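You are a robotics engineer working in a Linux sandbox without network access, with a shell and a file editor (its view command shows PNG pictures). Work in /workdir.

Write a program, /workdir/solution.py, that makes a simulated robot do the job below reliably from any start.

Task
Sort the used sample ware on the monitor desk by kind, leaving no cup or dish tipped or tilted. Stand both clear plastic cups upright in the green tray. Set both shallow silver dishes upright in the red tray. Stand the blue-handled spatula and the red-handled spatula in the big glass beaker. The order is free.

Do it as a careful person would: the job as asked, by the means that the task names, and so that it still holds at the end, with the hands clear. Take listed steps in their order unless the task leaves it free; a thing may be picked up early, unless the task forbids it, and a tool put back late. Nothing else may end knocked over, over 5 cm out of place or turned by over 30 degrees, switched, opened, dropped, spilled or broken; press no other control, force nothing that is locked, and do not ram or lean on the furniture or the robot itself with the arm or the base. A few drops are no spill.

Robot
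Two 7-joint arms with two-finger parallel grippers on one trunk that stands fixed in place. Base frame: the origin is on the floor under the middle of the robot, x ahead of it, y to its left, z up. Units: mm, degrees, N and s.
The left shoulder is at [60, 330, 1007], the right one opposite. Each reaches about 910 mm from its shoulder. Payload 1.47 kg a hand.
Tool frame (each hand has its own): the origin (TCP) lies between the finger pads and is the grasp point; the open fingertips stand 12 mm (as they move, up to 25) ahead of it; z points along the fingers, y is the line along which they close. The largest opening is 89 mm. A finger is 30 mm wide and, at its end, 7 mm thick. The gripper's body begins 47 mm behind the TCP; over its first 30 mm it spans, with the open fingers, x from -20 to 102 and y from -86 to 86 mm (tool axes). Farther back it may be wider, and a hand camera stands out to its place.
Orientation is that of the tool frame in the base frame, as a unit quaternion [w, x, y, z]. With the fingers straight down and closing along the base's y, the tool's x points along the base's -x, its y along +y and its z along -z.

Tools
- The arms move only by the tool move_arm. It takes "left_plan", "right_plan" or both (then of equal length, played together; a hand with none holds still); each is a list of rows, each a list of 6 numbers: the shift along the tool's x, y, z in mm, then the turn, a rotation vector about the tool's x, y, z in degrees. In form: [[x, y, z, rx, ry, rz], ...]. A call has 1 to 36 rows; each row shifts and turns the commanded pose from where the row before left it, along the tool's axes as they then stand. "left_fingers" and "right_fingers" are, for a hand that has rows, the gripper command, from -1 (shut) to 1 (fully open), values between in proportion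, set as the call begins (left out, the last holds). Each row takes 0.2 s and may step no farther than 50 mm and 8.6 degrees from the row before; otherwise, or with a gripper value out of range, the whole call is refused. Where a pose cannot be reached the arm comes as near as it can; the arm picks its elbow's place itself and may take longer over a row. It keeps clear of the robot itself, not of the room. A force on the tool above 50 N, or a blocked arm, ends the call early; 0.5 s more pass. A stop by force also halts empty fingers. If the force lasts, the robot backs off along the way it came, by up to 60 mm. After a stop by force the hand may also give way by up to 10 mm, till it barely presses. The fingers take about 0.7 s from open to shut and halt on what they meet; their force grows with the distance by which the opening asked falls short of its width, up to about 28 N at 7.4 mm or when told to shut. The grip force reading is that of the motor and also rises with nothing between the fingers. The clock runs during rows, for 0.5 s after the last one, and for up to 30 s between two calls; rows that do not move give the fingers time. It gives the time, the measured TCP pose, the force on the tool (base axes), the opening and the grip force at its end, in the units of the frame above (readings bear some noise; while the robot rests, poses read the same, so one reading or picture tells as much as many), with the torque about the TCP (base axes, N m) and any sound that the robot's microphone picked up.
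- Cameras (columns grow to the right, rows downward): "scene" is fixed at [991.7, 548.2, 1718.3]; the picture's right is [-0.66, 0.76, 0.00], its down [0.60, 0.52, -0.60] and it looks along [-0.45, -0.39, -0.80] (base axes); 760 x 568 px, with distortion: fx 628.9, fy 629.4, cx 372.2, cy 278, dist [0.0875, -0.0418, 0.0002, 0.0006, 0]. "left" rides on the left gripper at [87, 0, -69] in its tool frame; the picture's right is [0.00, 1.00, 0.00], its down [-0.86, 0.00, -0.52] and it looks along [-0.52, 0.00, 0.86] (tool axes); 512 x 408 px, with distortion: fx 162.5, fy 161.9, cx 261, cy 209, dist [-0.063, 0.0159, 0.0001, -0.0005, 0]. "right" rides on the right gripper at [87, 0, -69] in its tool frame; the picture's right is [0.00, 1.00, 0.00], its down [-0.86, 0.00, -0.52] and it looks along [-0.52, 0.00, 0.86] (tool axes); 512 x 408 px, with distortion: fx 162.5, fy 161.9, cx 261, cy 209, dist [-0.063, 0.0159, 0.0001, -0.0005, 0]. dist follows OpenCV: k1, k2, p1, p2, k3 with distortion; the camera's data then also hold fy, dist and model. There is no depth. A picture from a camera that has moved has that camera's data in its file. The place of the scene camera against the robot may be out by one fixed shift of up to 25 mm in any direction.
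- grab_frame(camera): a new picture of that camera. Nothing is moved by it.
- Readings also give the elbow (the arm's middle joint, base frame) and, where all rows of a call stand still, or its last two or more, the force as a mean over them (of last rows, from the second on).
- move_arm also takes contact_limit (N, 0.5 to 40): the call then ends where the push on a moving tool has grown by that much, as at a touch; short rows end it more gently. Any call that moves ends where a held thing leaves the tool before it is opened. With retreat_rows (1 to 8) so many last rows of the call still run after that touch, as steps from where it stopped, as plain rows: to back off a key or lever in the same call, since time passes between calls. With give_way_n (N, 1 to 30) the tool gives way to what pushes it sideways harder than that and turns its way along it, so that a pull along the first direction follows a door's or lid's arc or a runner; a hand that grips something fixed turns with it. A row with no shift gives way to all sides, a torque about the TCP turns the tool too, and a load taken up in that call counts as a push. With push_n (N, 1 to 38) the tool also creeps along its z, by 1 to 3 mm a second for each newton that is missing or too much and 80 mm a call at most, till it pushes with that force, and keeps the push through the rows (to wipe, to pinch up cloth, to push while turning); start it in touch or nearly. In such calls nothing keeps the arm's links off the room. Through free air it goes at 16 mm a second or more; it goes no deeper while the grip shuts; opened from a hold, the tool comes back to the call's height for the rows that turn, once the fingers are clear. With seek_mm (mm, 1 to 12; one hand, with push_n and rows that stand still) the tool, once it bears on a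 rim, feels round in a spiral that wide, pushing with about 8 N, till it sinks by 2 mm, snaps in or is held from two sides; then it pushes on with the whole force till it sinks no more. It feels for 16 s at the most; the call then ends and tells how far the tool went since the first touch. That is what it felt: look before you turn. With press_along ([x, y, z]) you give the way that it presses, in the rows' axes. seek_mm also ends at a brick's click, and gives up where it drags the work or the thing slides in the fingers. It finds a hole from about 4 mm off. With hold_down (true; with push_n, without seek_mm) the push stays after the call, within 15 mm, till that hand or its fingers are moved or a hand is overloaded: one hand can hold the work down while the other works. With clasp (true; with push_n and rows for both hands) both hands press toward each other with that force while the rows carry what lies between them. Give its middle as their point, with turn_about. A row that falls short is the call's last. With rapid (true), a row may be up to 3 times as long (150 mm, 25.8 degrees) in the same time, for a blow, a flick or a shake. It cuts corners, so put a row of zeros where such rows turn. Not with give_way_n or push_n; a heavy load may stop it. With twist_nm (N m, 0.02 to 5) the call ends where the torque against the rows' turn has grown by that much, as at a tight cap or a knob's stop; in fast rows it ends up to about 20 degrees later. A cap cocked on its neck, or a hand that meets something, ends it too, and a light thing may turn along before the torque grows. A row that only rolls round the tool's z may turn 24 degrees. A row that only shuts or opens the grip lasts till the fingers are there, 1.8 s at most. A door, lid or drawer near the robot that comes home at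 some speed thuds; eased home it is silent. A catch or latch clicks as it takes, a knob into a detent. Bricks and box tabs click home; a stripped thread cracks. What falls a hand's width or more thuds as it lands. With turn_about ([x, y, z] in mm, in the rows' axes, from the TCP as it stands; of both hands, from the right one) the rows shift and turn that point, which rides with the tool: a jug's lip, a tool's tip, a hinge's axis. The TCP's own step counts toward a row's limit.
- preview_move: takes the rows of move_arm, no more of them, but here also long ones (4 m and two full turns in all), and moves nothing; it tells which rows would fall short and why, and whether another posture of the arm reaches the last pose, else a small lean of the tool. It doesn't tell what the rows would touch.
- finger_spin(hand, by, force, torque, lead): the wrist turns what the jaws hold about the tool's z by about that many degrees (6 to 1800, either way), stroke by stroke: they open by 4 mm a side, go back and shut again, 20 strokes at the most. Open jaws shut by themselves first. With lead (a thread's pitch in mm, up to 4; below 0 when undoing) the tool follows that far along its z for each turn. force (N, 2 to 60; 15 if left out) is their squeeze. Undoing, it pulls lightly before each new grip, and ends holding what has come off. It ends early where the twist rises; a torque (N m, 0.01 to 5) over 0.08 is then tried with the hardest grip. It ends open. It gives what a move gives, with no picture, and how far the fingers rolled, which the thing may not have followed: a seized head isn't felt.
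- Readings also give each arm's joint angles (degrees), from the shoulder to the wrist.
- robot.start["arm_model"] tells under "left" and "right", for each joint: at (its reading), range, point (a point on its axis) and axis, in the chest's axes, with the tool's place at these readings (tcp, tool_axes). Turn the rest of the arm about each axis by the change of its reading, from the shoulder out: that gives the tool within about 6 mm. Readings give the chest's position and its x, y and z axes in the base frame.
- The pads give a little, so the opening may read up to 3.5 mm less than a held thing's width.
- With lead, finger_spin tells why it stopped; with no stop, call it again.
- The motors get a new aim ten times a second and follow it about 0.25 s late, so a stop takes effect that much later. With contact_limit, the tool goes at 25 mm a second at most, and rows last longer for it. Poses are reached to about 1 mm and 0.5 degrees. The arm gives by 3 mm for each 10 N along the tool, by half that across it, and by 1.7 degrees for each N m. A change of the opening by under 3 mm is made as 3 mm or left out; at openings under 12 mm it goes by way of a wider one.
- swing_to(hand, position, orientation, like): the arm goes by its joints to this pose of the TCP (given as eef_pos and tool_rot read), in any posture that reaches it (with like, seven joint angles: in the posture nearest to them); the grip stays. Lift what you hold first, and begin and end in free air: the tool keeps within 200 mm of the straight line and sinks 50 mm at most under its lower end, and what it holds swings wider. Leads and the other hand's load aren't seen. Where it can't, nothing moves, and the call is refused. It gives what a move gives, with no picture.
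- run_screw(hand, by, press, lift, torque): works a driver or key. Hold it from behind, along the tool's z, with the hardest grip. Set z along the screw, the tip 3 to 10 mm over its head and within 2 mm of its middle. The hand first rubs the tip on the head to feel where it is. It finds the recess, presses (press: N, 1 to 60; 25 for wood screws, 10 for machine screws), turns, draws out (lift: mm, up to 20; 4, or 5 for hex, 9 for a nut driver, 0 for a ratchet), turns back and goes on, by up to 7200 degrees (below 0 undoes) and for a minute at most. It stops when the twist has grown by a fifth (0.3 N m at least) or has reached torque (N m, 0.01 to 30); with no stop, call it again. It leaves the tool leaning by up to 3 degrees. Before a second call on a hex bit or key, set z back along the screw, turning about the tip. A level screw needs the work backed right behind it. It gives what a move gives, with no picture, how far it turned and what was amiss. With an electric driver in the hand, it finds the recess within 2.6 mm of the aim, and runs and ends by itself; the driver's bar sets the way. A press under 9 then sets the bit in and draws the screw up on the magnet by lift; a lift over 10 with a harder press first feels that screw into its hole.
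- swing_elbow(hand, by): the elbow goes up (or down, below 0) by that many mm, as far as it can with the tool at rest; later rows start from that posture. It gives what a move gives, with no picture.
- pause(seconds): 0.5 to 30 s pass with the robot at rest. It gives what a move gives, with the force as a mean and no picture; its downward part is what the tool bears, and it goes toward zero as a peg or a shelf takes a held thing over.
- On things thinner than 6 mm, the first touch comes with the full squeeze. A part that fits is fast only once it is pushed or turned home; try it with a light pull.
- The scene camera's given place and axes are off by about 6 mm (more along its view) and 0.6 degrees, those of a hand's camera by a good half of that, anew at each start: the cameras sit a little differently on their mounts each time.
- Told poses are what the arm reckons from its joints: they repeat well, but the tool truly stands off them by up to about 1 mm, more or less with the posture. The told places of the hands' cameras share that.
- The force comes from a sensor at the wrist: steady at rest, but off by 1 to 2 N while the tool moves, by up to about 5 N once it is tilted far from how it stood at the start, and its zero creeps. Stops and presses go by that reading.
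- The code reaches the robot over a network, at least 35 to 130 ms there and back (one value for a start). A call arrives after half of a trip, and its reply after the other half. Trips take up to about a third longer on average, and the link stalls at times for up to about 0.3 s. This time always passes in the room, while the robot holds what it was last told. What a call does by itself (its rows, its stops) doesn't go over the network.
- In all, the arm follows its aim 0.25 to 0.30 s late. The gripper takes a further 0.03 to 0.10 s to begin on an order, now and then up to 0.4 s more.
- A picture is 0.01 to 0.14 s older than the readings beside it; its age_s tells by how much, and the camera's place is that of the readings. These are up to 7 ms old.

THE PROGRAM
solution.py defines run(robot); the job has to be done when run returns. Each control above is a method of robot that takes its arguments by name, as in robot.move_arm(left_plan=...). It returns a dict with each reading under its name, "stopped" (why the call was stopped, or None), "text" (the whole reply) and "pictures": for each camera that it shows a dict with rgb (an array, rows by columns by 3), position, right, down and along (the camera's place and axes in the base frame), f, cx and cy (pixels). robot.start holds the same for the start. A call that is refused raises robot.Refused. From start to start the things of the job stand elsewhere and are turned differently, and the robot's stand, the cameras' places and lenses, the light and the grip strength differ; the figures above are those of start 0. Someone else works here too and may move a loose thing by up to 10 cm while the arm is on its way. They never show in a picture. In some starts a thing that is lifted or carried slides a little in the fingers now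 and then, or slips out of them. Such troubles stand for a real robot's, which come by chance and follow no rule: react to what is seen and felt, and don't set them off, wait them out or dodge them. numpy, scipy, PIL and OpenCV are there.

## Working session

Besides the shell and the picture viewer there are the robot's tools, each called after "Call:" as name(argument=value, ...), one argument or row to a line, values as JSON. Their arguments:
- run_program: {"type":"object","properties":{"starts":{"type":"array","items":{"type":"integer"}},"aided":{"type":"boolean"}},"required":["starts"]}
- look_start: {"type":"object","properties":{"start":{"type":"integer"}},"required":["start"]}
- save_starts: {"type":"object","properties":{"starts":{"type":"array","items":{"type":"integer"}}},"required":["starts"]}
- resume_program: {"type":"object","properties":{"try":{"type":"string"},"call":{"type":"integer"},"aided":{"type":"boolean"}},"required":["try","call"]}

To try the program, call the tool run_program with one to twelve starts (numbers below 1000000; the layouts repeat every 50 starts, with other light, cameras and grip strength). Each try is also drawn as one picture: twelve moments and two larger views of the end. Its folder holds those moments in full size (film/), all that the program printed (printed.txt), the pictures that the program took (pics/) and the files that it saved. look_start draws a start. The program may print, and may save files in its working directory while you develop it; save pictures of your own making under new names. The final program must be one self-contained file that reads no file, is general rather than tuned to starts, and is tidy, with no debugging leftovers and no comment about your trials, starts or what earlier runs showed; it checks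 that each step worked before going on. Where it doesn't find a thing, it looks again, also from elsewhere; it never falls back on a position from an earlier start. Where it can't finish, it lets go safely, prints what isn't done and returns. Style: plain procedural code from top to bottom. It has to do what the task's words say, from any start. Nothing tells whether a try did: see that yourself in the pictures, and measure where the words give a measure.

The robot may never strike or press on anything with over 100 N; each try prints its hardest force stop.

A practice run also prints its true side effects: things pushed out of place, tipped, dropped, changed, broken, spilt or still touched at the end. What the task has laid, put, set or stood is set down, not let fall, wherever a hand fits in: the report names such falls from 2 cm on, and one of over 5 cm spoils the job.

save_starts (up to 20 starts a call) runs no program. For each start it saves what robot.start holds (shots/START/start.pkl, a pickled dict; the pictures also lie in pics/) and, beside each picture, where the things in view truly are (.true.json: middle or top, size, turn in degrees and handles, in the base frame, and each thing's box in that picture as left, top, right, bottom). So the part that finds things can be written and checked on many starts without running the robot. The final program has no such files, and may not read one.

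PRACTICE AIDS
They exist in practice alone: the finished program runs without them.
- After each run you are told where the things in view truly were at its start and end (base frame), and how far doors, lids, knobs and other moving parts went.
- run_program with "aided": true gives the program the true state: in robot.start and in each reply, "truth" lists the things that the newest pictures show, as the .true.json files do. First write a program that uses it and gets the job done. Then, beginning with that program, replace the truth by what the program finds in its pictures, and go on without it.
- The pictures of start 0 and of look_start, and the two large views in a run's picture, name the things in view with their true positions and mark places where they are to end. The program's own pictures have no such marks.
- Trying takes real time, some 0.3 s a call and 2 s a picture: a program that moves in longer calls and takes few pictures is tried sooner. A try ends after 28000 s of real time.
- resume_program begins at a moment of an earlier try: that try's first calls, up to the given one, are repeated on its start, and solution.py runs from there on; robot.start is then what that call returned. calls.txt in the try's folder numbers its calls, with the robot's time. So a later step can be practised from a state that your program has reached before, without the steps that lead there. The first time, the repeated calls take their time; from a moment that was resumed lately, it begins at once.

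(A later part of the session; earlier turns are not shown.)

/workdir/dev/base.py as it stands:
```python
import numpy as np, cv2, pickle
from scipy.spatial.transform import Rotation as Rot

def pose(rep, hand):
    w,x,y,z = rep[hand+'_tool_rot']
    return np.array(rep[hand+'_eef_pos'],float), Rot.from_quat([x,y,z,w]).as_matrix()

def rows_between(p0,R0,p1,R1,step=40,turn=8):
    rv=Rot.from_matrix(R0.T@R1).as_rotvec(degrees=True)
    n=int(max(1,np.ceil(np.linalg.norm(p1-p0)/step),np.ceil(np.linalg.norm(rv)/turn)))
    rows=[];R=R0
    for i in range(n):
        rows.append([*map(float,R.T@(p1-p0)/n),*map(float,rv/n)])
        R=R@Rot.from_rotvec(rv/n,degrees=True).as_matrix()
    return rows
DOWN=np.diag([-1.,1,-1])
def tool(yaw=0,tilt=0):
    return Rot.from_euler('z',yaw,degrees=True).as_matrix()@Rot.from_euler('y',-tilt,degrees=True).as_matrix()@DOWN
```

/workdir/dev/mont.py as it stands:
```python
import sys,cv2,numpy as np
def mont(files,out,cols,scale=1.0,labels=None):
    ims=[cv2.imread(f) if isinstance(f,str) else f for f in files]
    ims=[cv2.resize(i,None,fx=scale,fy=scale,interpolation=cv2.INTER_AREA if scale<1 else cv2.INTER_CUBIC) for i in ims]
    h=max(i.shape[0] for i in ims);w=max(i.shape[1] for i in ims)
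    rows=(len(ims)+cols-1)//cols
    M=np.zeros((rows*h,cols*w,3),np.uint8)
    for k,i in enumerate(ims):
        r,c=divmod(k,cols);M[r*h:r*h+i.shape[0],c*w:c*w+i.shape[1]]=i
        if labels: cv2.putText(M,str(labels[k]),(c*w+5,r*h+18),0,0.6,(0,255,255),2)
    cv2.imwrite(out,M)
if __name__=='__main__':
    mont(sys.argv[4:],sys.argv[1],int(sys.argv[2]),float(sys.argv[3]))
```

View /workdir/runs/003_start0/film.png

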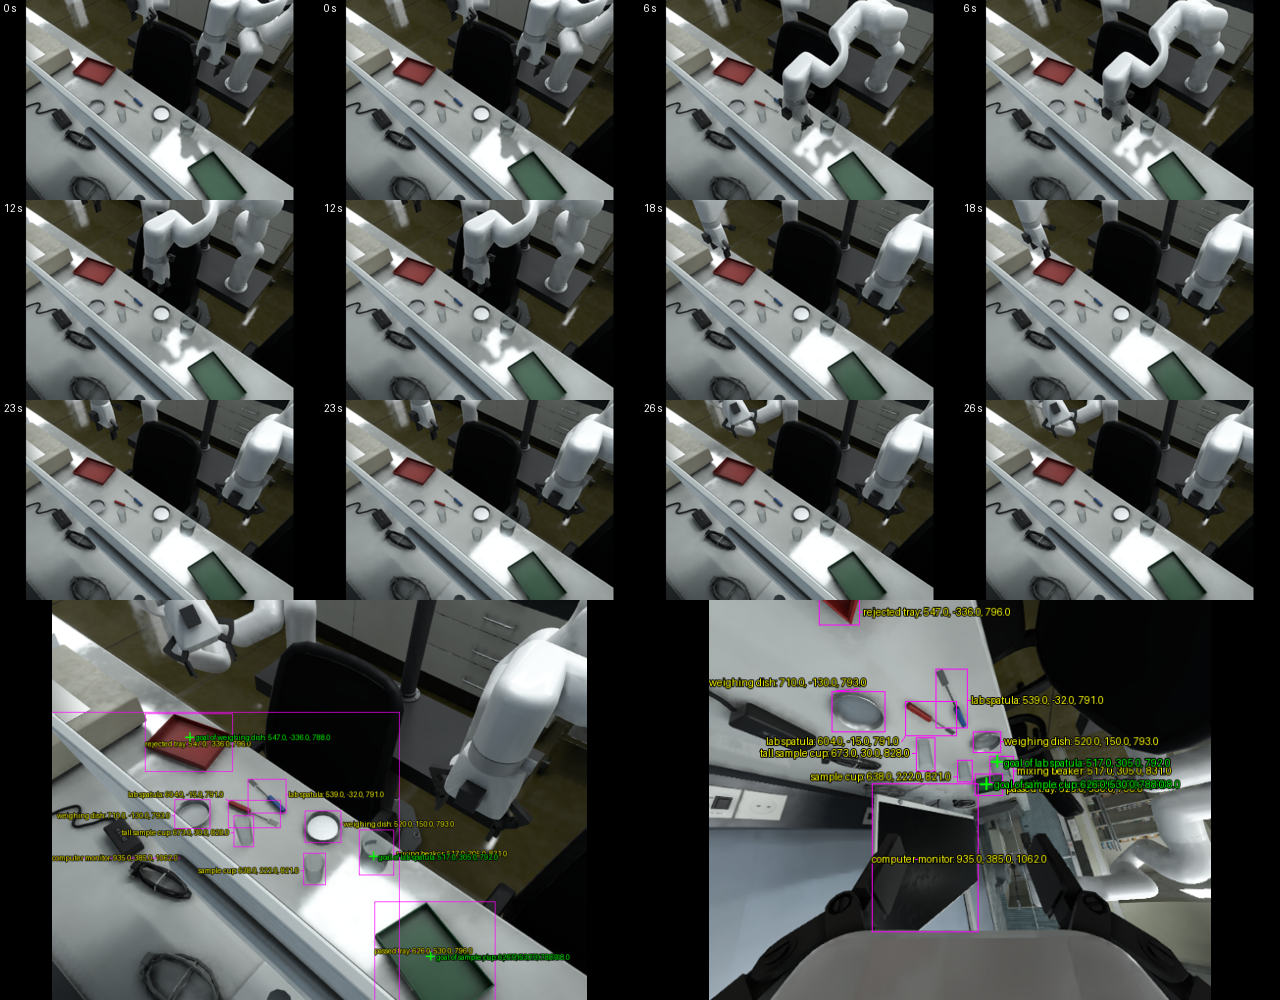

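```bash
cd /workdir; python3 dev/mont.py dev/z.png 1 2.5 runs/003_start0/pics/007_left.png; python3 - <<'E'
import pickle
log=pickle.load(open('runs/003_start0/log.pkl','rb'))
seen={}
for r in log:
    for t in r.get('truth',[]): seen[t['name']]=t
for k,t in seen.items(): print(t)
E
```

```text
{'name': 'tall sample cup', 'centre': [673.0, 30.0, 828.0], 'size': [40.0, 38.0, 85.0], 'yaw': 77.0, 'tilt': 0, 'foot_top_z': [785.0, 870.0]}
{'name': 'passed tray', 'centre': [626.0, 530.0, 796.0], 'size': [200.0, 140.0, 22.0], 'yaw': 72.0, 'tilt': 0, 'foot_top_z': [785.0, 807.0]}
{'name': 'sample cup', 'centre': [638.0, 222.0, 821.0], 'size': [48.0, 46.0, 72.0], 'yaw': -39.0, 'tilt': 0, 'foot_top_z': [785.0, 857.0]}
{'name': 'weighing dish', 'centre': [710.0, -130.0, 793.0], 'size': [90.0, 86.0, 15.0], 'yaw': -90.0, 'tilt': 0, 'foot_top_z': [785.0, 800.0]}
{'name': 'rejected tray', 'centre': [547.0, -336.0, 796.0], 'size': [200.0, 140.0, 22.0], 'yaw': -74.0, 'tilt': 0, 'foot_top_z': [785.0, 807.0]}
{'name': 'lab spatula', 'centre': [604.0, -15.0, 791.0], 'size': [150.0, 14.0, 12.0], 'yaw': 103.0, 'tilt': 0, 'foot_top_z': [785.0, 797.0]}
{'name': 'mixing beaker', 'centre': [517.0, 305.0, 831.0], 'size': [74.0, 70.0, 92.0], 'yaw': -37.0, 'tilt': 0, 'foot_top_z': [785.0, 877.0]}
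{'name': 'die plug knob', 'centre': [713.0, -644.0, 1052.0], 'handles': [[678.0, -644.0, 1052.0]], 'moves': 'slides', 'axis': [-1.0, 0.0, 0.0], 'now': 0.0, 'shut_open': [0.0, 35.0]}
{'name': 'computer monitor', 'centre': [935.0, 385.0, 1062.0], 'size': [770.0, 210.0, 563.0], 'yaw': -90.0, 'tilt': 0, 'foot_top_z': [781.0, 1344.0]}
{'name': 'tied data lead', 'centre': [989.0, 182.0, 805.0], 'size': [190.0, 109.0, 39.0], 'yaw': -78.0, 'tilt': 0, 'foot_top_z': [785.0, 825.0]}
{'name': 'tied cable bundle', 'centre': [876.0, -34.0, 799.0], 'size': [158.0, 58.0, 33.0], 'yaw': -78.0, 'tilt': 2, 'foot_top_z': [779.0, 819.0]}
{'name': 'near chair seat', 'centre': [435.0, -40.0, 508.0], 'moves': 'turns', 'axis': [0.0, 0.0, 1.0], 'pivot': [505.0, -35.0, 400.0], 'now': -0.0, 'shut_open': [0.0, 360.0]}
{'name': 'power adapter', 'centre': [865.0, -195.0, 801.0], 'size': [100.0, 52.0, 32.0], 'yaw': -98.0, 'tilt': 0, 'foot_top_z': [785.0, 817.0]}
{'name': 'adapter cord', 'centre': [917.0, -354.0, 789.0], 'corners': [[1032.0, -422.0, 788.0], [858.0, -248.0, 798.0], [847.0, -269.0, 793.0], [1032.0, -422.0, 788.0]], 'top_z': 798.0}
{'name': 'melt flow tester start button', 'centre': [569.0, -692.0, 847.0], 'handles': [[565.0, -692.0, 847.0]], 'moves': 'slides', 'axis': [1.0, 0.0, 0.0], 'now': -0.0, 'shut_open': [0.0, 4.0]}
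```

View /workdir/dev/z.png

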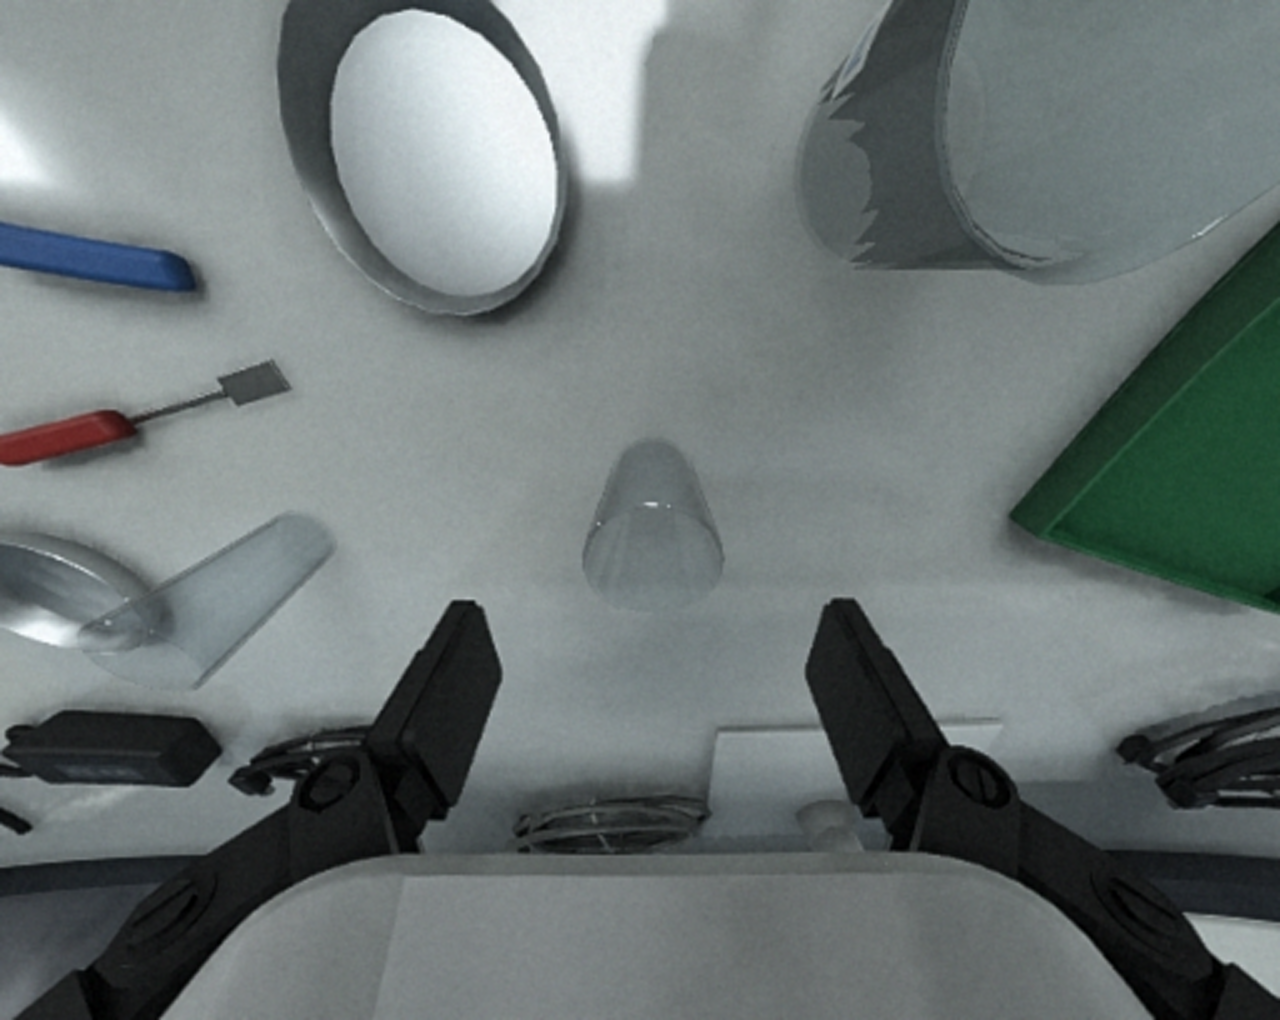

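```bash
cd /workdir; cat > dev/cam.py <<'E'
import numpy as np, cv2, pickle, json
def load(s): return pickle.load(open(f'/workdir/shots/{s}/start.pkl','rb'))
def axes(c): return np.array([c['right'],c['down'],c['along']],float)
def project(c,P):
    q=(np.asarray(P,float)-c['position'])@axes(c).T
    z=np.maximum(q[...,2],1e-3);x=q[...,0]/z;y=q[...,1]/z;r2=x*x+y*y
    k1,k2,p1,p2,k3=c['dist'];g=1+r2*(k1+r2*(k2+r2*k3))
    return np.stack([c['f']*(x*g+2*p1*x*y+p2*(r2+2*x*x))+c['cx'],c['fy']*(y*g+p1*(r2+2*y*y)+2*p2*x*y)+c['cy']],-1)
def rays(c,uv):
    K=np.array([[c['f'],0,c['cx']],[0,c['fy'],c['cy']],[0,0,1]])
    n=cv2.undistortPointsIter(np.asarray(uv,float).reshape(-1,1,2),K,np.array(c['dist'],float),None,None,(3,40,1e-9)).reshape(-1,2)
    d=np.c_[n,np.ones(len(n))]@axes(c);return d/np.linalg.norm(d,axis=1,keepdims=True)
def onz(c,uv,z):
    d=rays(c,uv);return c['position']+d*((z-c['position'][2])/d[:,2:3])
def tri(obs):
    A=np.zeros((3,3));b=np.zeros(3)
    for c,uv in obs:
        d=rays(c,[uv])[0];M=np.eye(3)-np.outer(d,d);A+=M;b+=M@c['position']
    P=np.linalg.solve(A,b);return P,[np.linalg.norm(project(c,P)-uv).round(1) for c,uv in obs]
def truth(s):
    T={}
    for c in ['scene','left','right']:
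        for t in json.load(open(f'/workdir/shots/{s}/pics/000_{c}.true.json'))['things']:
            if 'size' in t: p=t.get('centre',t.get('top')); T[(t['name'],p[0],p[1])]=t
    return list(T.values())
def line(im,c,a,b,col,k=1):
    P=np.linspace(a,b,30);q=(P-c['position'])@np.array(c['along']);uv=project(c,P[q>50])*k+(k-1)/2
    uv=uv[(np.abs(uv)<3000*k).all(1)]
    if len(uv)>1: cv2.polylines(im,[np.round(uv*16).astype(np.int32)],False,col,1,cv2.LINE_AA,4)
def box(im,c,lo,hi,col,k=1):
    import itertools
    C=[np.array(p,float) for p in itertools.product(*zip(lo,hi))]
    for i in range(8):
        for j in range(i):
            if (C[i]!=C[j]).sum()==1: line(im,c,C[i],C[j],col,k)
E
python3 - <<'E'
import sys; sys.path.insert(0,'dev')
from cam import *
from mont import mont
ims=[]
for s in [2,3,5,13,15,28]:
    c=load(s)['pictures']['scene'];im=np.ascontiguousarray((255*(c['rgb'][...,::-1]/255.)**0.6).astype(np.uint8))
    box(im,c,[830,0,785],[1040,770,1344],(0,255,255))
    line(im,c,[440,-900,785],[440,900,785],(0,0,255))
    box(im,c,[190,-250,550],[330,200,1000],(0,255,0))
    box(im,c,[570,-900,785],[900,-560,890],(255,0,255))
    ims.append(im)
mont(ims,'dev/z.png',3,0.86,[2,3,5,13,15,28])
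E
```

```text
(no output)
```

View /workdir/dev/z.png

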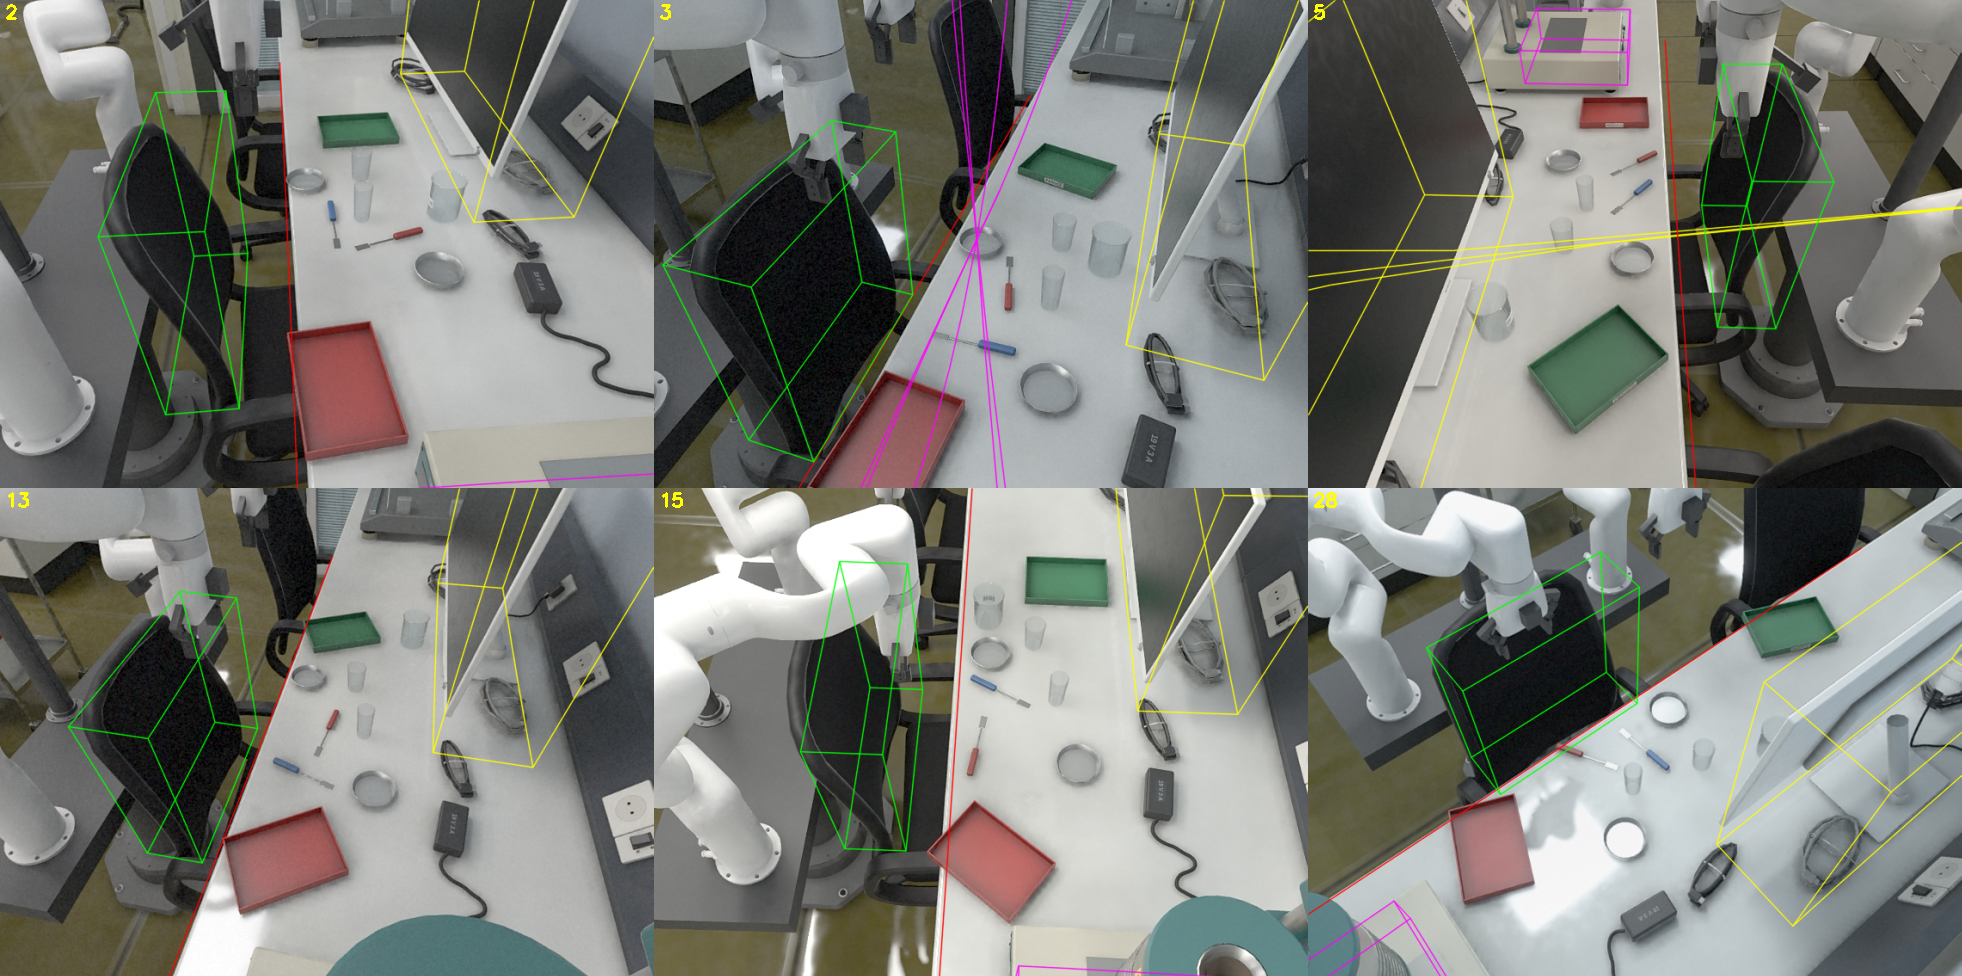

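```bash
cd /workdir; python3 - <<'E'
import sys; sys.path.insert(0,'dev')
from cam import *
np.set_printoptions(suppress=True,precision=0)
off={2:(0,0),3:(654,0),5:(1308,0),13:(0,488),15:(654,488),28:(1308,488)}
C={s:load(s)['pictures']['scene'] for s in off}
def T(name,o): print(name,*tri([(C[s],(np.array(uv)-off[s])/0.86) for s,uv in o.items()]))
T('mon bottom right',{2:(494,175),3:(1154,298),13:(447,716),15:(1146,683),5:(1495,147),28:(1721,826)})
T('mon top right',{15:(1257,503),28:(1789,717)})
T('mon bottom left',{2:(402,36),3:(1170,89),13:(447,533)})
T('tester base corner top',{2:(425,432),15:(1012,927),5:(1622,52)})
T('chair top',{2:(125,150),3:(720,200),13:(115,660),15:(812,680),28:(1480,605)})
print('edge',onz(C[2],np.array([[283,80],[307,480]])/.86,785),onz(C[5],(np.array([[1657,40],[1686,470]])-off[5])/.86,785),onz(C[15],(np.array([[965,500],[941,960]])-off[15])/.86,785))
print('balance',onz(C[2],np.array([[305,46],[400,45]])/.86,785))
E
```

```text
mon bottom right [838. -13. 912.] [np.float64(1.7), np.float64(10.5), np.float64(2.7), np.float64(11.7), np.float64(5.8), np.float64(1.5)]
mon top right [ 883.   -1. 1328.] [np.float64(2.9), np.float64(3.1)]
mon bottom left [834. 841. 893.] [np.float64(5.8), np.float64(5.3), np.float64(10.0)]
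tester base corner top [ 576. -510.  913.] [np.float64(10.6), np.float64(12.6), np.float64(3.1)]
chair top [ 207. -124. 1044.] [np.float64(9.4), np.float64(11.8), np.float64(8.3), np.float64(7.1), np.float64(4.4)]
edge [[ 449.  752.  785.]
 [ 453. -498.  785.]] [[ 468. -899.  785.]
 [ 452.  608.  785.]] [[ 424.  658.  785.]
 [ 441. -535.  785.]]
balance [[ 535. 1042.  785.]
 [ 879. 1021.  785.]]
```

```bash
cd /workdir; cat >> dev/base.py <<'E'

def rot_about(axis, ang):
    K=np.cross(np.eye(3),axis/np.linalg.norm(axis))
    return np.eye(3)+np.sin(ang)[:,None,None]*K+(1-np.cos(ang))[:,None,None]*(K@K)
def fk(arm,q):
    q=np.atleast_2d(q);n=len(q);R=np.tile(np.eye(3),(n,1,1));t=np.tile(arm['chest'],(n,1));P=[];A=[]
    for i in range(7):
        a=arm['axis'][i];p=arm['point'][i]
        P.append(R@p+t);A.append(R@a)
        R=R@rot_about(a,np.radians(q[:,i]-arm['at'][i]));t=P[-1]-R@p
    return R@arm['tcp']+t,R@arm['tool_axes'].T,np.stack(P,1),np.stack(A,1)
def ik(arm,p,R,q,iters=40,rest=None,gain=0.2):
    p=np.atleast_2d(p);q=np.array(np.broadcast_to(q,(len(p),7)),float)
    for it in range(iters):
        t,Q,P,A=fk(arm,q)
        e=np.c_[(p-t)/300,Rot.from_matrix(R@Q.transpose(0,2,1)).as_rotvec()]
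        J=np.concatenate([np.cross(A,t[:,None]-P)/300,A],2).transpose(0,2,1)
        Ji=J.transpose(0,2,1)@np.linalg.inv(J@J.transpose(0,2,1)+1e-3*np.eye(6))
        pull=np.zeros_like(q)
        if rest is not None and it<iters-6: pull[:,2]=gain*np.radians(rest-q[:,2])
        d=pull+(Ji@(e-(J@pull[...,None])[...,0])[...,None])[...,0]
        d/=np.maximum(1,np.abs(d).max(1,keepdims=True)/0.4)
        q=np.clip(q+np.degrees(d),arm['range'][:,0]+3,arm['range'][:,1]-3)
    return q,np.linalg.norm(e,axis=1)*300
def get_arm(start,hand):
    arm={k:np.array(v,float) for k,v in start['arm_model'][hand].items()};arm['chest']=np.array(start['chest position'],float);return arm
def quat(R):
    x,y,z,w=Rot.from_matrix(R).as_quat();return [float(w),float(x),float(y),float(z)]
def toolo(az=0,tilt=0):
    "camera toward azimuth az; fingers tilted toward az"
    return Rot.from_euler('ZY',[az,-tilt],degrees=True).as_matrix()@np.diag([1.,-1,-1])
def seed(hand,p,az):
    s=1 if hand=='left' else -1
    b=np.degrees(np.arctan2(p[1]-s*330,p[0]-60))
    return np.array([-s*b,0,0,100,0,80,s*(((az-b)+180)%360-180)])
E
cat dev/base.py > solution.py; cat >> solution.py <<'E'
def run(robot):
    rep=robot.start
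    arms={h:get_arm(rep,h) for h in ('left','right')}
    log=[]
    def note(tag,hand):
        print(tag,hand,rep[hand+'_eef_pos'],rep[hand+'_joint angles'],'gap',rep[hand+'_finger_gap'],'F',rep[hand+'_contact_force'],rep['stopped'],rep['time_s'])
        log.append((tag,hand,{k:v for k,v in rep.items() if k!='truth'}))
    def go(hand,p,R,step=40,**kw):
        nonlocal rep
        p0,R0=pose(rep,hand)
        rep=robot.move_arm(**{hand+'_plan':rows_between(p0,R0,np.array(p,float),R,step)},**kw)
        note(f'go {p}',hand)
    def swing(hand,p,az,tilt):
        nonlocal rep
        R=toolo(az,tilt);q,e=ik(arms[hand],np.array(p,float),R,seed(hand,p,az),rest=0)
        print('like',q[0].round(1),e.round(1))
        rep=robot.swing_to(hand=hand,position=p,orientation=quat(R),like=[float(v) for v in q[0]])
        note(f'swing {p}',hand)
    def still(hand,f=None,n=4):
        nonlocal rep
        rep=robot.move_arm(**{hand+'_plan':[[0]*6]*n},**({} if f is None else {hand+'_fingers':f}));note(f'still {f}',hand)
    swing('right',[400,-450,1100],0,0); print(rep['text'])
    still('right');still('right')
    swing('left',[400,450,1100],0,0)
    swing('right',[600,-180,950],0,0)
    still('right')
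    for f in [1,0.5,0,-0.4,-0.7,-1]:
        still('right',f)
        go('right',[600,-180,820],toolo())
        go('right',[600,-180,790],toolo(),step=2,contact_limit=3)
        if f==1: print(rep['text'])
        still('right')
        go('right',[600,-180,900],toolo())
        robot.grab_frame(camera='right')
    still('right',1)
    go('right',[600,-180,1000],toolo())
    go('right',[560,100,1000],toolo(60))
    go('right',[560,-350,1000],toolo(-100))
    go('right',[560,-350,1000],toolo(0,55))
    go('right',[700,0,1000],toolo(30,55))
    go('right',[500,-200,1000],toolo(120,0))
    swing('right',[520,-60,1000],90,90)
    swing('left',[560,180,1000],0,0)
    robot.grab_frame(camera='right')
    go('left',[560,180,1000],toolo(90,0))
    robot.grab_frame(camera='right')
    pickle.dump(log,open('log.pkl','wb'))
E
```

```text
(no output)
```

Call:
run_program(
  starts=[0],
  aided=true,
)

```text
start 0: the program ran to its end; ended at 88 s after 54 calls; force stops 0; side effects: none; picture: runs/004_start0/film.png
truly, at the start (base frame, mm): tall sample cup middle [673.0, 30.0, 828.0], turned 77.0 degrees; passed tray top [626.0, 530.0, 788.0], turned 72.0 degrees; sample cup middle [638.0, 222.0, 821.0], turned -39.0 degrees; weighing dish middle [520.0, 150.0, 793.0], turned -90.0 degrees; rejected tray top [547.0, -336.0, 788.0], turned -74.0 degrees; weighing dish middle [710.0, -130.0, 793.0], turned -90.0 degrees; lab spatula middle [539.0, -32.0, 791.0], turned -97.0 degrees; mixing beaker middle [517.0, 305.0, 831.0], turned -37.0 degrees; lab spatula middle [604.0, -15.0, 791.0], turned 103.0 degrees
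truly, at the end (base frame, mm): tall sample cup middle [673.0, 30.0, 828.0], turned 77.0 degrees; passed tray top [626.0, 530.0, 788.0], turned 72.0 degrees; sample cup middle [638.0, 222.0, 821.0], turned -39.0 degrees; weighing dish middle [520.0, 150.0, 793.0], turned -90.0 degrees; rejected tray top [547.0, -336.0, 788.0], turned -74.0 degrees; weighing dish middle [710.0, -130.0, 793.0], turned -90.0 degrees; lab spatula middle [539.0, -32.0, 791.0], turned -97.0 degrees; mixing beaker middle [517.0, 305.0, 831.0], turned -37.0 degrees; lab spatula middle [604.0, -15.0, 791.0], turned 103.0 degrees; computer power button middle [827.0, 85.0, 914.0], slid to -0.0 (shut 0.0, open 4.0); rejected tray middle [547.0, -336.0, 796.0], turned -74.0 degrees; computer monitor middle [935.0, 385.0, 1062.0], turned -90.0 degrees; tied cable bundle middle [876.0, -34.0, 799.0], turned -78.0 degrees; passed tray middle [626.0, 530.0, 796.0], turned 72.0 degrees; power adapter middle [865.0, -195.0, 801.0], turned -98.0 degrees
truly, parts that move: die plug knob slides from 0 (shut) to 35 (open) mm: 0 at the start, 0 to 0 on the way, 0 at the end; melt flow tester start button slides from 0 (shut) to 4 (open) mm: -0 at the start, -0 to -0 on the way, -0 at the end; melt flow tester heat button slides from 0 (shut) to 4 (open) mm: -0 at the start, -0 to -0 on the way, -0 at the end; melt flow tester purge button slides from 0 (shut) to 4 (open) mm: -0 at the start, -0 to -0 on the way, -0 at the end; near chair seat turns from 0 (shut) to 360 (open) degrees: -0 at the start, -0 to -0 on the way, -0 at the end; computer power button slides from 0 (shut) to 4 (open) mm: -0 at the start, -0 to -0 on the way, -0 at the end
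far along as the tool got 47.9
still None right [600.0, -179.6, 809.9] [14.6, 28.4, 1.1, 105.8, -1.1, 45.9, 16.4] gap 12.9 F [0.3, -0.3, 0.1] None 49.3
go [600, -180, 900] right [599.9, -180.6, 900.2] [13.9, 20.8, 1.6, 101.1, -0.2, 58.2, 15.2] gap 12.9 F [0.1, -0.6, -0.5] None 50.5
still -1 right [600.1, -180.5, 900.2] [13.9, 20.9, 1.6, 101.0, -0.2, 58.3, 15.3] gap 0.0 F [0.2, -0.4, -0.2] None 52.4
go [600, -180, 820] right [600.8, -179.9, 819.8] [14.4, 27.3, 1.2, 105.7, -1.0, 46.9, 16.5] gap 0.0 F [0.2, -0.2, 0.4] None 53.6
go [600, -180, 790] right [599.9, -180.4, 808.8] [14.5, 28.3, 1.2, 106.2, -1.0, 45.4, 16.5] gap 0.0 F [0.1, -1.0, 0.4] stopped in row 7 (right hand): the force on the tool changed by as much as was asked; the commanded pose now lies on the row's line, as far along as the tool got 55.6
still None right [599.9, -180.3, 808.8] [14.4, 28.3, 1.3, 106.2, -1.1, 45.4, 16.1] gap 0.0 F [-0.1, -0.6, -0.1] None 57.1
go [600, -180, 900] right [600.1, -180.7, 899.3] [14.0, 20.7, 1.6, 101.5, -0.3, 57.8, 15.9] gap 0.0 F [0.0, -0.3, -0.6] None 58.3
still 1 right [600.2, -180.2, 899.8] [14.1, 21.0, 1.6, 100.9, -0.5, 58.4, 16.1] gap 88.8 F [0.5, -0.3, -0.2] None 60.4
go [600, -180, 1000] right [599.5, -180.0, 999.9] [13.9, 16.6, 1.8, 90.5, -0.4, 73.0, 15.6] gap 88.8 F [0.5, -0.7, -0.2] None 61.6
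go [560, 100, 1000] right [560.5, 100.2, 999.6] [33.3, 43.7, 15.5, 49.6, -11.0, 87.8, -14.6] gap 88.8 F [0.1, -0.2, -0.2] None 64.0
go [560, -350, 1000] right [560.5, -350.0, 998.5] [10.0, 4.8, -12.9, 106.2, 1.4, 68.9, 96.6] gap 88.8 F [0.0, -0.6, -0.2] None 68.6
go [560, -350, 1000] right [560.0, -350.4, 1000.1] [32.1, -12.3, -41.4, 131.8, -144.8, -4.0, 133.3] gap 88.8 F [0.5, 0.4, -0.1] None 72.6
go [700, 0, 1000] right [699.6, 0.5, 999.5] [158.3, -39.2, -125.6, 97.4, -89.7, 13.9, 61.5] gap 88.8 F [0.9, 0.2, -0.1] None 76.5
go [500, -200, 1000] right [499.8, -200.7, 1001.3] [115.9, -49.3, -73.9, 111.4, -46.7, 87.6, -67.9] gap 88.8 F [0.8, -0.2, 0.2] None 79.8
like [   4.    16.6   -0.8  123.8   92.6   88.1 -140.4] [0.]
swing [520, -60, 1000] right [520.6, -60.7, 1000.8] [3.2, 16.7, -0.2, 123.5, 92.3, 88.2, -140.3] gap 88.8 F [2.2, -0.3, 0.8] None 83.4
like [ 16.7   8.9  -0.  100.6   0.   70.5  16.7] [0.]
swing [560, 180, 1000] left [559.8, 178.8, 999.2] [16.6, 9.2, 0.3, 100.4, -0.3, 70.8, 16.9] gap 88.8 F [0.1, -0.1, -0.3] None 85.0
go [560, 180, 1000] left [560.3, 181.8, 1001.5] [20.9, 8.5, -4.8, 101.1, 1.0, 70.0, 106.0] gap 88.8 F [0.2, -0.2, -0.4] None 88.1
```

```bash
cd /workdir; grep -v "^left_\|^right_\|^chest" runs/004_start0/printed.txt | cut -c1-175 | head -52; ls runs/004_start0/pics/*right.png; python3 dev/mont.py dev/z.png 4 0.97 $(ls runs/004_start0/pics/*right.png | tail -8)
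```

```text
like [-19.4 -22.4   0.  117.2  -0.   85.3 -19.4] [0.]
swing [400, -450, 1100] right [399.6, -449.5, 1100.0] [-18.2, -22.5, -0.8, 117.3, -0.5, 85.2, -18.8] gap 88.8 F [0.5, -0.3, 0.1] None 3.4
time_s: 3.4
still None right [399.9, -449.3, 1100.0] [-18.2, -22.5, -0.8, 117.3, -0.6, 85.2, -18.9] gap 88.8 F [0.6, -0.3, 0.2] None 4.8
still None right [399.9, -449.3, 1100.0] [-18.2, -22.5, -0.8, 117.3, -0.6, 85.2, -18.9] gap 88.8 F [0.7, -0.3, 0.1] None 6.2
like [-19.5 -22.4  -0.  117.1   0.   85.3 -19.5] [0.]
swing [400, 450, 1100] left [400.4, 449.8, 1099.5] [-18.5, -22.5, -0.7, 117.3, -0.3, 85.1, -19.2] gap 88.8 F [0.0, -0.3, -0.1] None 9.7
like [15.5 18.1  0.  96.6 -0.  65.4 15.5] [0.]
swing [600, -180, 950] right [599.5, -179.3, 949.4] [15.1, 18.1, 0.6, 96.5, -0.3, 65.5, 15.8] gap 88.8 F [0.6, -0.3, 0.1] None 11.5
still None right [599.8, -180.0, 950.0] [15.1, 18.0, 0.6, 96.6, -0.3, 65.3, 15.8] gap 88.8 F [0.7, -0.3, 0.0] None 12.9
still 1 right [599.8, -180.0, 949.9] [15.1, 18.1, 0.6, 96.6, -0.3, 65.3, 15.8] gap 88.8 F [0.6, -0.2, -0.1] None 14.3
go [600, -180, 820] right [600.4, -179.9, 819.6] [15.0, 27.4, 0.6, 105.5, -0.5, 47.1, 16.0] gap 88.8 F [0.3, -0.4, -0.3] None 15.7
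go [600, -180, 790] right [600.3, -179.8, 818.5] [15.0, 27.5, 0.6, 105.6, -0.6, 47.0, 16.1] gap 88.8 F [0.5, -0.3, 0.0] stopped in row 3 (right hand): the force on the tool ch
time_s: 16.9
right joints allow a turn about the tool's z of: [190.0, -220.0]
stopped in row 3 (right hand): the force on the tool changed by as much as was asked; the commanded pose now lies on the row's line, as far along as the tool got
still None right [600.3, -179.8, 818.6] [15.0, 27.5, 0.6, 105.6, -0.5, 46.9, 16.0] gap 88.8 F [0.3, -0.3, 0.1] None 18.3
go [600, -180, 900] right [599.4, -180.6, 900.2] [14.7, 20.5, 0.9, 101.6, -0.4, 57.8, 15.3] gap 88.8 F [0.2, -0.5, -0.3] None 19.5
still 0.5 right [599.8, -180.8, 899.6] [14.7, 20.6, 0.8, 101.5, -0.4, 57.7, 15.3] gap 67.0 F [0.3, -0.6, -0.3] None 21.2
go [600, -180, 820] right [599.5, -179.1, 821.2] [14.8, 27.3, 0.9, 105.3, -0.3, 47.7, 15.8] gap 67.0 F [0.3, -0.2, 0.2] None 22.3
go [600, -180, 790] right [600.0, -180.3, 804.0] [14.7, 29.1, 0.8, 105.8, -0.4, 45.5, 15.8] gap 67.0 F [0.0, -1.0, 0.5] stopped in row 11 (right hand): the force on the tool c
still None right [600.1, -180.2, 804.0] [14.7, 29.1, 0.8, 105.8, -0.4, 45.5, 15.8] gap 67.0 F [0.1, -1.2, 0.1] None 26.5
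go [600, -180, 900] right [598.3, -180.7, 899.0] [14.7, 20.3, 1.0, 102.2, -0.5, 57.3, 15.9] gap 67.0 F [0.4, -0.4, -0.5] None 27.7
still 0 right [598.8, -180.3, 900.0] [14.7, 20.3, 1.0, 102.0, -0.5, 57.4, 15.9] gap 44.0 F [0.7, 0.1, -0.5] None 29.4
go [600, -180, 820] right [600.3, -179.4, 819.6] [14.7, 27.4, 0.9, 105.6, -0.7, 47.0, 16.1] gap 44.0 F [0.6, -0.3, -0.1] None 30.7
go [600, -180, 790] right [599.9, -179.8, 808.1] [14.7, 28.4, 0.9, 106.1, -0.7, 45.5, 16.1] gap 44.0 F [0.3, -0.7, 0.3] stopped in row 8 (right hand): the force on the tool ch
still None right [599.9, -179.8, 808.2] [14.7, 28.4, 0.9, 106.1, -0.7, 45.4, 16.1] gap 44.0 F [0.3, -0.8, 0.0] None 34.2
go [600, -180, 900] right [599.8, -179.7, 900.0] [14.5, 20.8, 1.2, 101.3, -0.6, 58.0, 15.5] gap 44.0 F [0.3, -0.3, -0.6] None 35.4
still -0.4 right [600.2, -179.5, 900.3] [14.5, 20.8, 1.2, 101.2, -0.6, 58.0, 15.5] gap 26.6 F [0.2, -0.4, -0.3] None 37.1
go [600, -180, 820] right [599.5, -180.4, 819.4] [14.5, 27.3, 1.1, 105.6, -0.7, 47.3, 16.1] gap 26.6 F [0.5, -0.3, -0.3] None 38.3
go [600, -180, 790] right [599.6, -180.3, 809.4] [14.5, 28.4, 1.1, 105.9, -0.8, 45.9, 16.1] gap 26.6 F [0.4, -0.5, -0.1] stopped in row 7 (right hand): the force on the tool c
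still None right [599.5, -180.3, 809.4] [14.5, 28.4, 1.1, 105.9, -0.8, 45.9, 16.1] gap 26.6 F [0.1, -0.5, -0.4] None 41.7
go [600, -180, 900] right [599.6, -180.8, 900.5] [14.2, 20.4, 1.4, 101.7, -0.3, 57.6, 15.7] gap 26.6 F [0.5, 0.1, -0.1] None 42.9
still -0.7 right [599.9, -181.0, 900.0] [14.2, 20.5, 1.4, 101.7, -0.3, 57.6, 15.7] gap 12.9 F [0.1, -0.5, -0.1] None 44.6
go [600, -180, 820] right [600.4, -179.9, 820.9] [14.4, 27.2, 1.2, 105.7, -0.8, 46.9, 16.2] gap 12.9 F [0.3, -0.8, 0.6] None 45.8
go [600, -180, 790] right [599.9, -179.6, 809.8] [14.6, 28.4, 1.2, 105.8, -1.1, 45.9, 16.4] gap 12.9 F [0.5, -0.2, 0.5] stopped in row 8 (right hand): the force on the tool ch
still None right [600.0, -179.6, 809.9] [14.6, 28.4, 1.1, 105.8, -1.1, 45.9, 16.4] gap 12.9 F [0.3, -0.3, 0.1] None 49.3
go [600, -180, 900] right [599.9, -180.6, 900.2] [13.9, 20.8, 1.6, 101.1, -0.2, 58.2, 15.2] gap 12.9 F [0.1, -0.6, -0.5] None 50.5
still -1 right [600.1, -180.5, 900.2] [13.9, 20.9, 1.6, 101.0, -0.2, 58.3, 15.3] gap 0.0 F [0.2, -0.4, -0.2] None 52.4
go [600, -180, 820] right [600.8, -179.9, 819.8] [14.4, 27.3, 1.2, 105.7, -1.0, 46.9, 16.5] gap 0.0 F [0.2, -0.2, 0.4] None 53.6
go [600, -180, 790] right [599.9, -180.4, 808.8] [14.5, 28.3, 1.2, 106.2, -1.0, 45.4, 16.5] gap 0.0 F [0.1, -1.0, 0.4] stopped in row 7 (right hand): the force on the tool cha
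still None right [599.9, -180.3, 808.8] [14.4, 28.3, 1.3, 106.2, -1.1, 45.4, 16.1] gap 0.0 F [-0.1, -0.6, -0.1] None 57.1
go [600, -180, 900] right [600.1, -180.7, 899.3] [14.0, 20.7, 1.6, 101.5, -0.3, 57.8, 15.9] gap 0.0 F [0.0, -0.3, -0.6] None 58.3
still 1 right [600.2, -180.2, 899.8] [14.1, 21.0, 1.6, 100.9, -0.5, 58.4, 16.1] gap 88.8 F [0.5, -0.3, -0.2] None 60.4
go [600, -180, 1000] right [599.5, -180.0, 999.9] [13.9, 16.6, 1.8, 90.5, -0.4, 73.0, 15.6] gap 88.8 F [0.5, -0.7, -0.2] None 61.6
go [560, 100, 1000] right [560.5, 100.2, 999.6] [33.3, 43.7, 15.5, 49.6, -11.0, 87.8, -14.6] gap 88.8 F [0.1, -0.2, -0.2] None 64.0
go [560, -350, 1000] right [560.5, -350.0, 998.5] [10.0, 4.8, -12.9, 106.2, 1.4, 68.9, 96.6] gap 88.8 F [0.0, -0.6, -0.2] None 68.6
go [560, -350, 1000] right [560.0, -350.4, 1000.1] [32.1, -12.3, -41.4, 131.8, -144.8, -4.0, 133.3] gap 88.8 F [0.5, 0.4, -0.1] None 72.6
go [700, 0, 1000] right [699.6, 0.5, 999.5] [158.3, -39.2, -125.6, 97.4, -89.7, 13.9, 61.5] gap 88.8 F [0.9, 0.2, -0.1] None 76.5
go [500, -200, 1000] right [499.8, -200.7, 1001.3] [115.9, -49.3, -73.9, 111.4, -46.7, 87.6, -67.9] gap 88.8 F [0.8, -0.2, 0.2] None 79.8
like [   4.    16.6   -0.8  123.8   92.6   88.1 -140.4] [0.]
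swing [520, -60, 1000] right [520.6, -60.7, 1000.8] [3.2, 16.7, -0.2, 123.5, 92.3, 88.2, -140.3] gap 88.8 F [2.2, -0.3, 0.8] None 83.4
runs/004_start0/pics/000_right.png
runs/004_start0/pics/015_right.png
runs/004_start0/pics/023_right.png
runs/004_start0/pics/030_right.png
runs/004_start0/pics/037_right.png
runs/004_start0/pics/045_right.png
runs/004_start0/pics/052_right.png
runs/004_start0/pics/066_right.png
runs/004_start0/pics/068_right.png
```

View /workdir/dev/z.png

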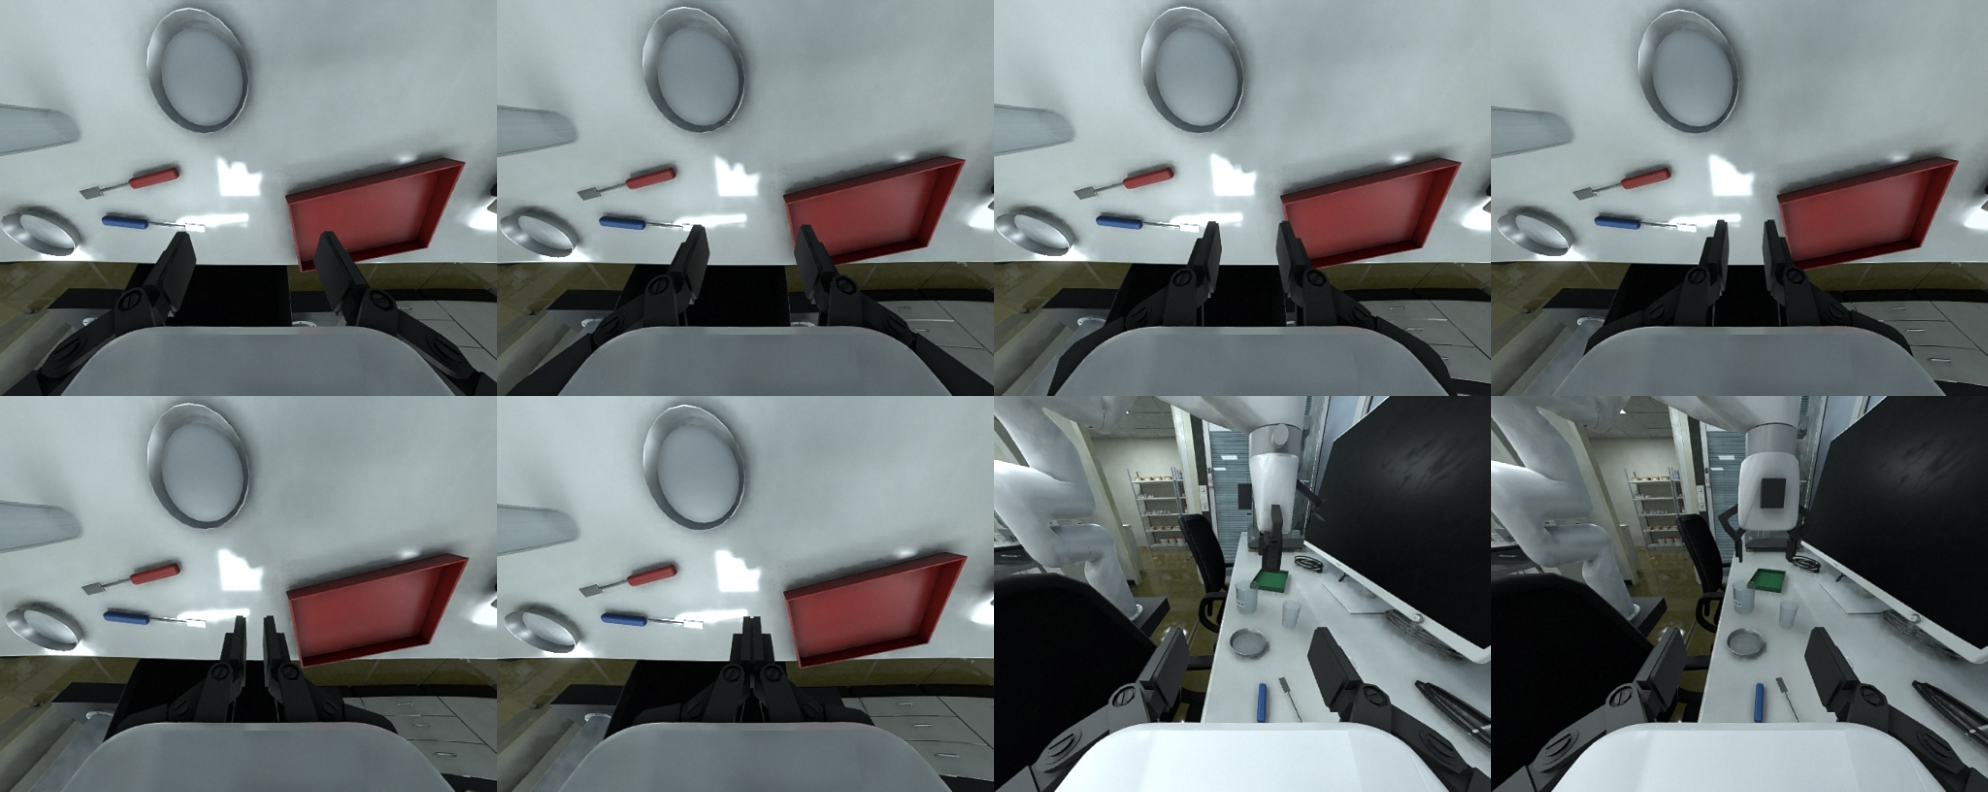

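```bash
cd /workdir; python3 - <<'E'
import sys; sys.path.insert(0,'dev')
from cam import *
from base import *
log=pickle.load(open('runs/004_start0/log.pkl','rb'))
outs=[]
for n,(tag,h,rep),ax in [('066',log[-2],0),('068',log[-1],1)]:
    c={k:(np.array(v) if isinstance(v,list) else v) for k,v in json.load(open(f'runs/004_start0/pics/{n}_right.json')).items()}
    im=cv2.imread(f'runs/004_start0/pics/{n}_right.png');p,R=pose(rep,'left')
    a,z=np.meshgrid(np.arange(-150,150,1/3),np.arange(-300,40,1/3))
    L=np.zeros(a.shape+(3,));L[...,ax]=a;L[...,2]=z
    uv=project(c,p+L@R.T).astype(np.float32)
    o=cv2.remap(im,uv[...,0],uv[...,1],cv2.INTER_CUBIC);o=(255*(o/255.)**0.6).astype(np.uint8)
    for v in range(-150,150,50): cv2.line(o,((v+150)*3,0),((v+150)*3,2000),(0,255,255),1);cv2.putText(o,str(v),((v+150)*3+3,15),0,0.5,(0,0,255),2)
    for v in range(-300,40,50): cv2.line(o,(0,(v+300)*3),(2000,(v+300)*3),(0,255,255),1);cv2.putText(o,str(v),(3,(v+300)*3+30),0,0.5,(0,0,255),2)
    outs.append(o)
cv2.imwrite('dev/z.png',cv2.resize(cv2.hconcat(outs),None,fx=.7,fy=.7,interpolation=cv2.INTER_AREA))
# does plain min-norm IK predict the arm's own choice of elbow?
st=load(0);arm=get_arm(st,'right');prev=None
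for tag,h,rep in log:
    if h!='right':continue
    if prev is not None and tag.startswith('go') and rep['time_s']>61:
        p0,R0=pose(prev,h);p1,R1=pose(rep,h);q=np.array(prev['right_joint angles'])
        rv=Rot.from_matrix(R0.T@R1).as_rotvec()
        for s in np.linspace(0,1,60)[1:]: q,e=ik(arm,p0+s*(p1-p0),R0@Rot.from_rotvec(rv*s).as_matrix(),q,4)
        print(tag,q[0].round(0),rep['right_joint angles'],(fk(arm,np.array(rep['right_joint angles']))[0]-p1).round(1))
    prev=rep
E
```

```text
go [600, -180, 1000] [14. 17.  2. 90. -0. 73. 15.] [13.9, 16.6, 1.8, 90.5, -0.4, 73.0, 15.6] [[ 0.  -0.7 -0.7]]
go [560, 100, 1000] [ 33.  44.  15.  49. -11.  88. -15.] [33.3, 43.7, 15.5, 49.6, -11.0, 87.8, -14.6] [[ 0.3 -0.4  0.4]]
go [560, -350, 1000] [ 11.   5. -14. 106.   1.  69.  97.] [10.0, 4.8, -12.9, 106.2, 1.4, 68.9, 96.6] [[-0.1 -0.3 -0.1]]
go [560, -350, 1000] [  33.  -13.  -42.  132. -143.   -4.  131.] [32.1, -12.3, -41.4, 131.8, -144.8, -4.0, 133.3] [[ 0.1  0.1 -0.1]]
go [700, 0, 1000] [ 161.  -37. -130.   97.  -87.   11.   61.] [158.3, -39.2, -125.6, 97.4, -89.7, 13.9, 61.5] [[ 0.4 -0.4 -0.3]]
go [500, -200, 1000] [116. -50. -74. 111. -47.  88. -68.] [115.9, -49.3, -73.9, 111.4, -46.7, 87.6, -67.9] [[-0.4  0.1 -0.5]]
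```

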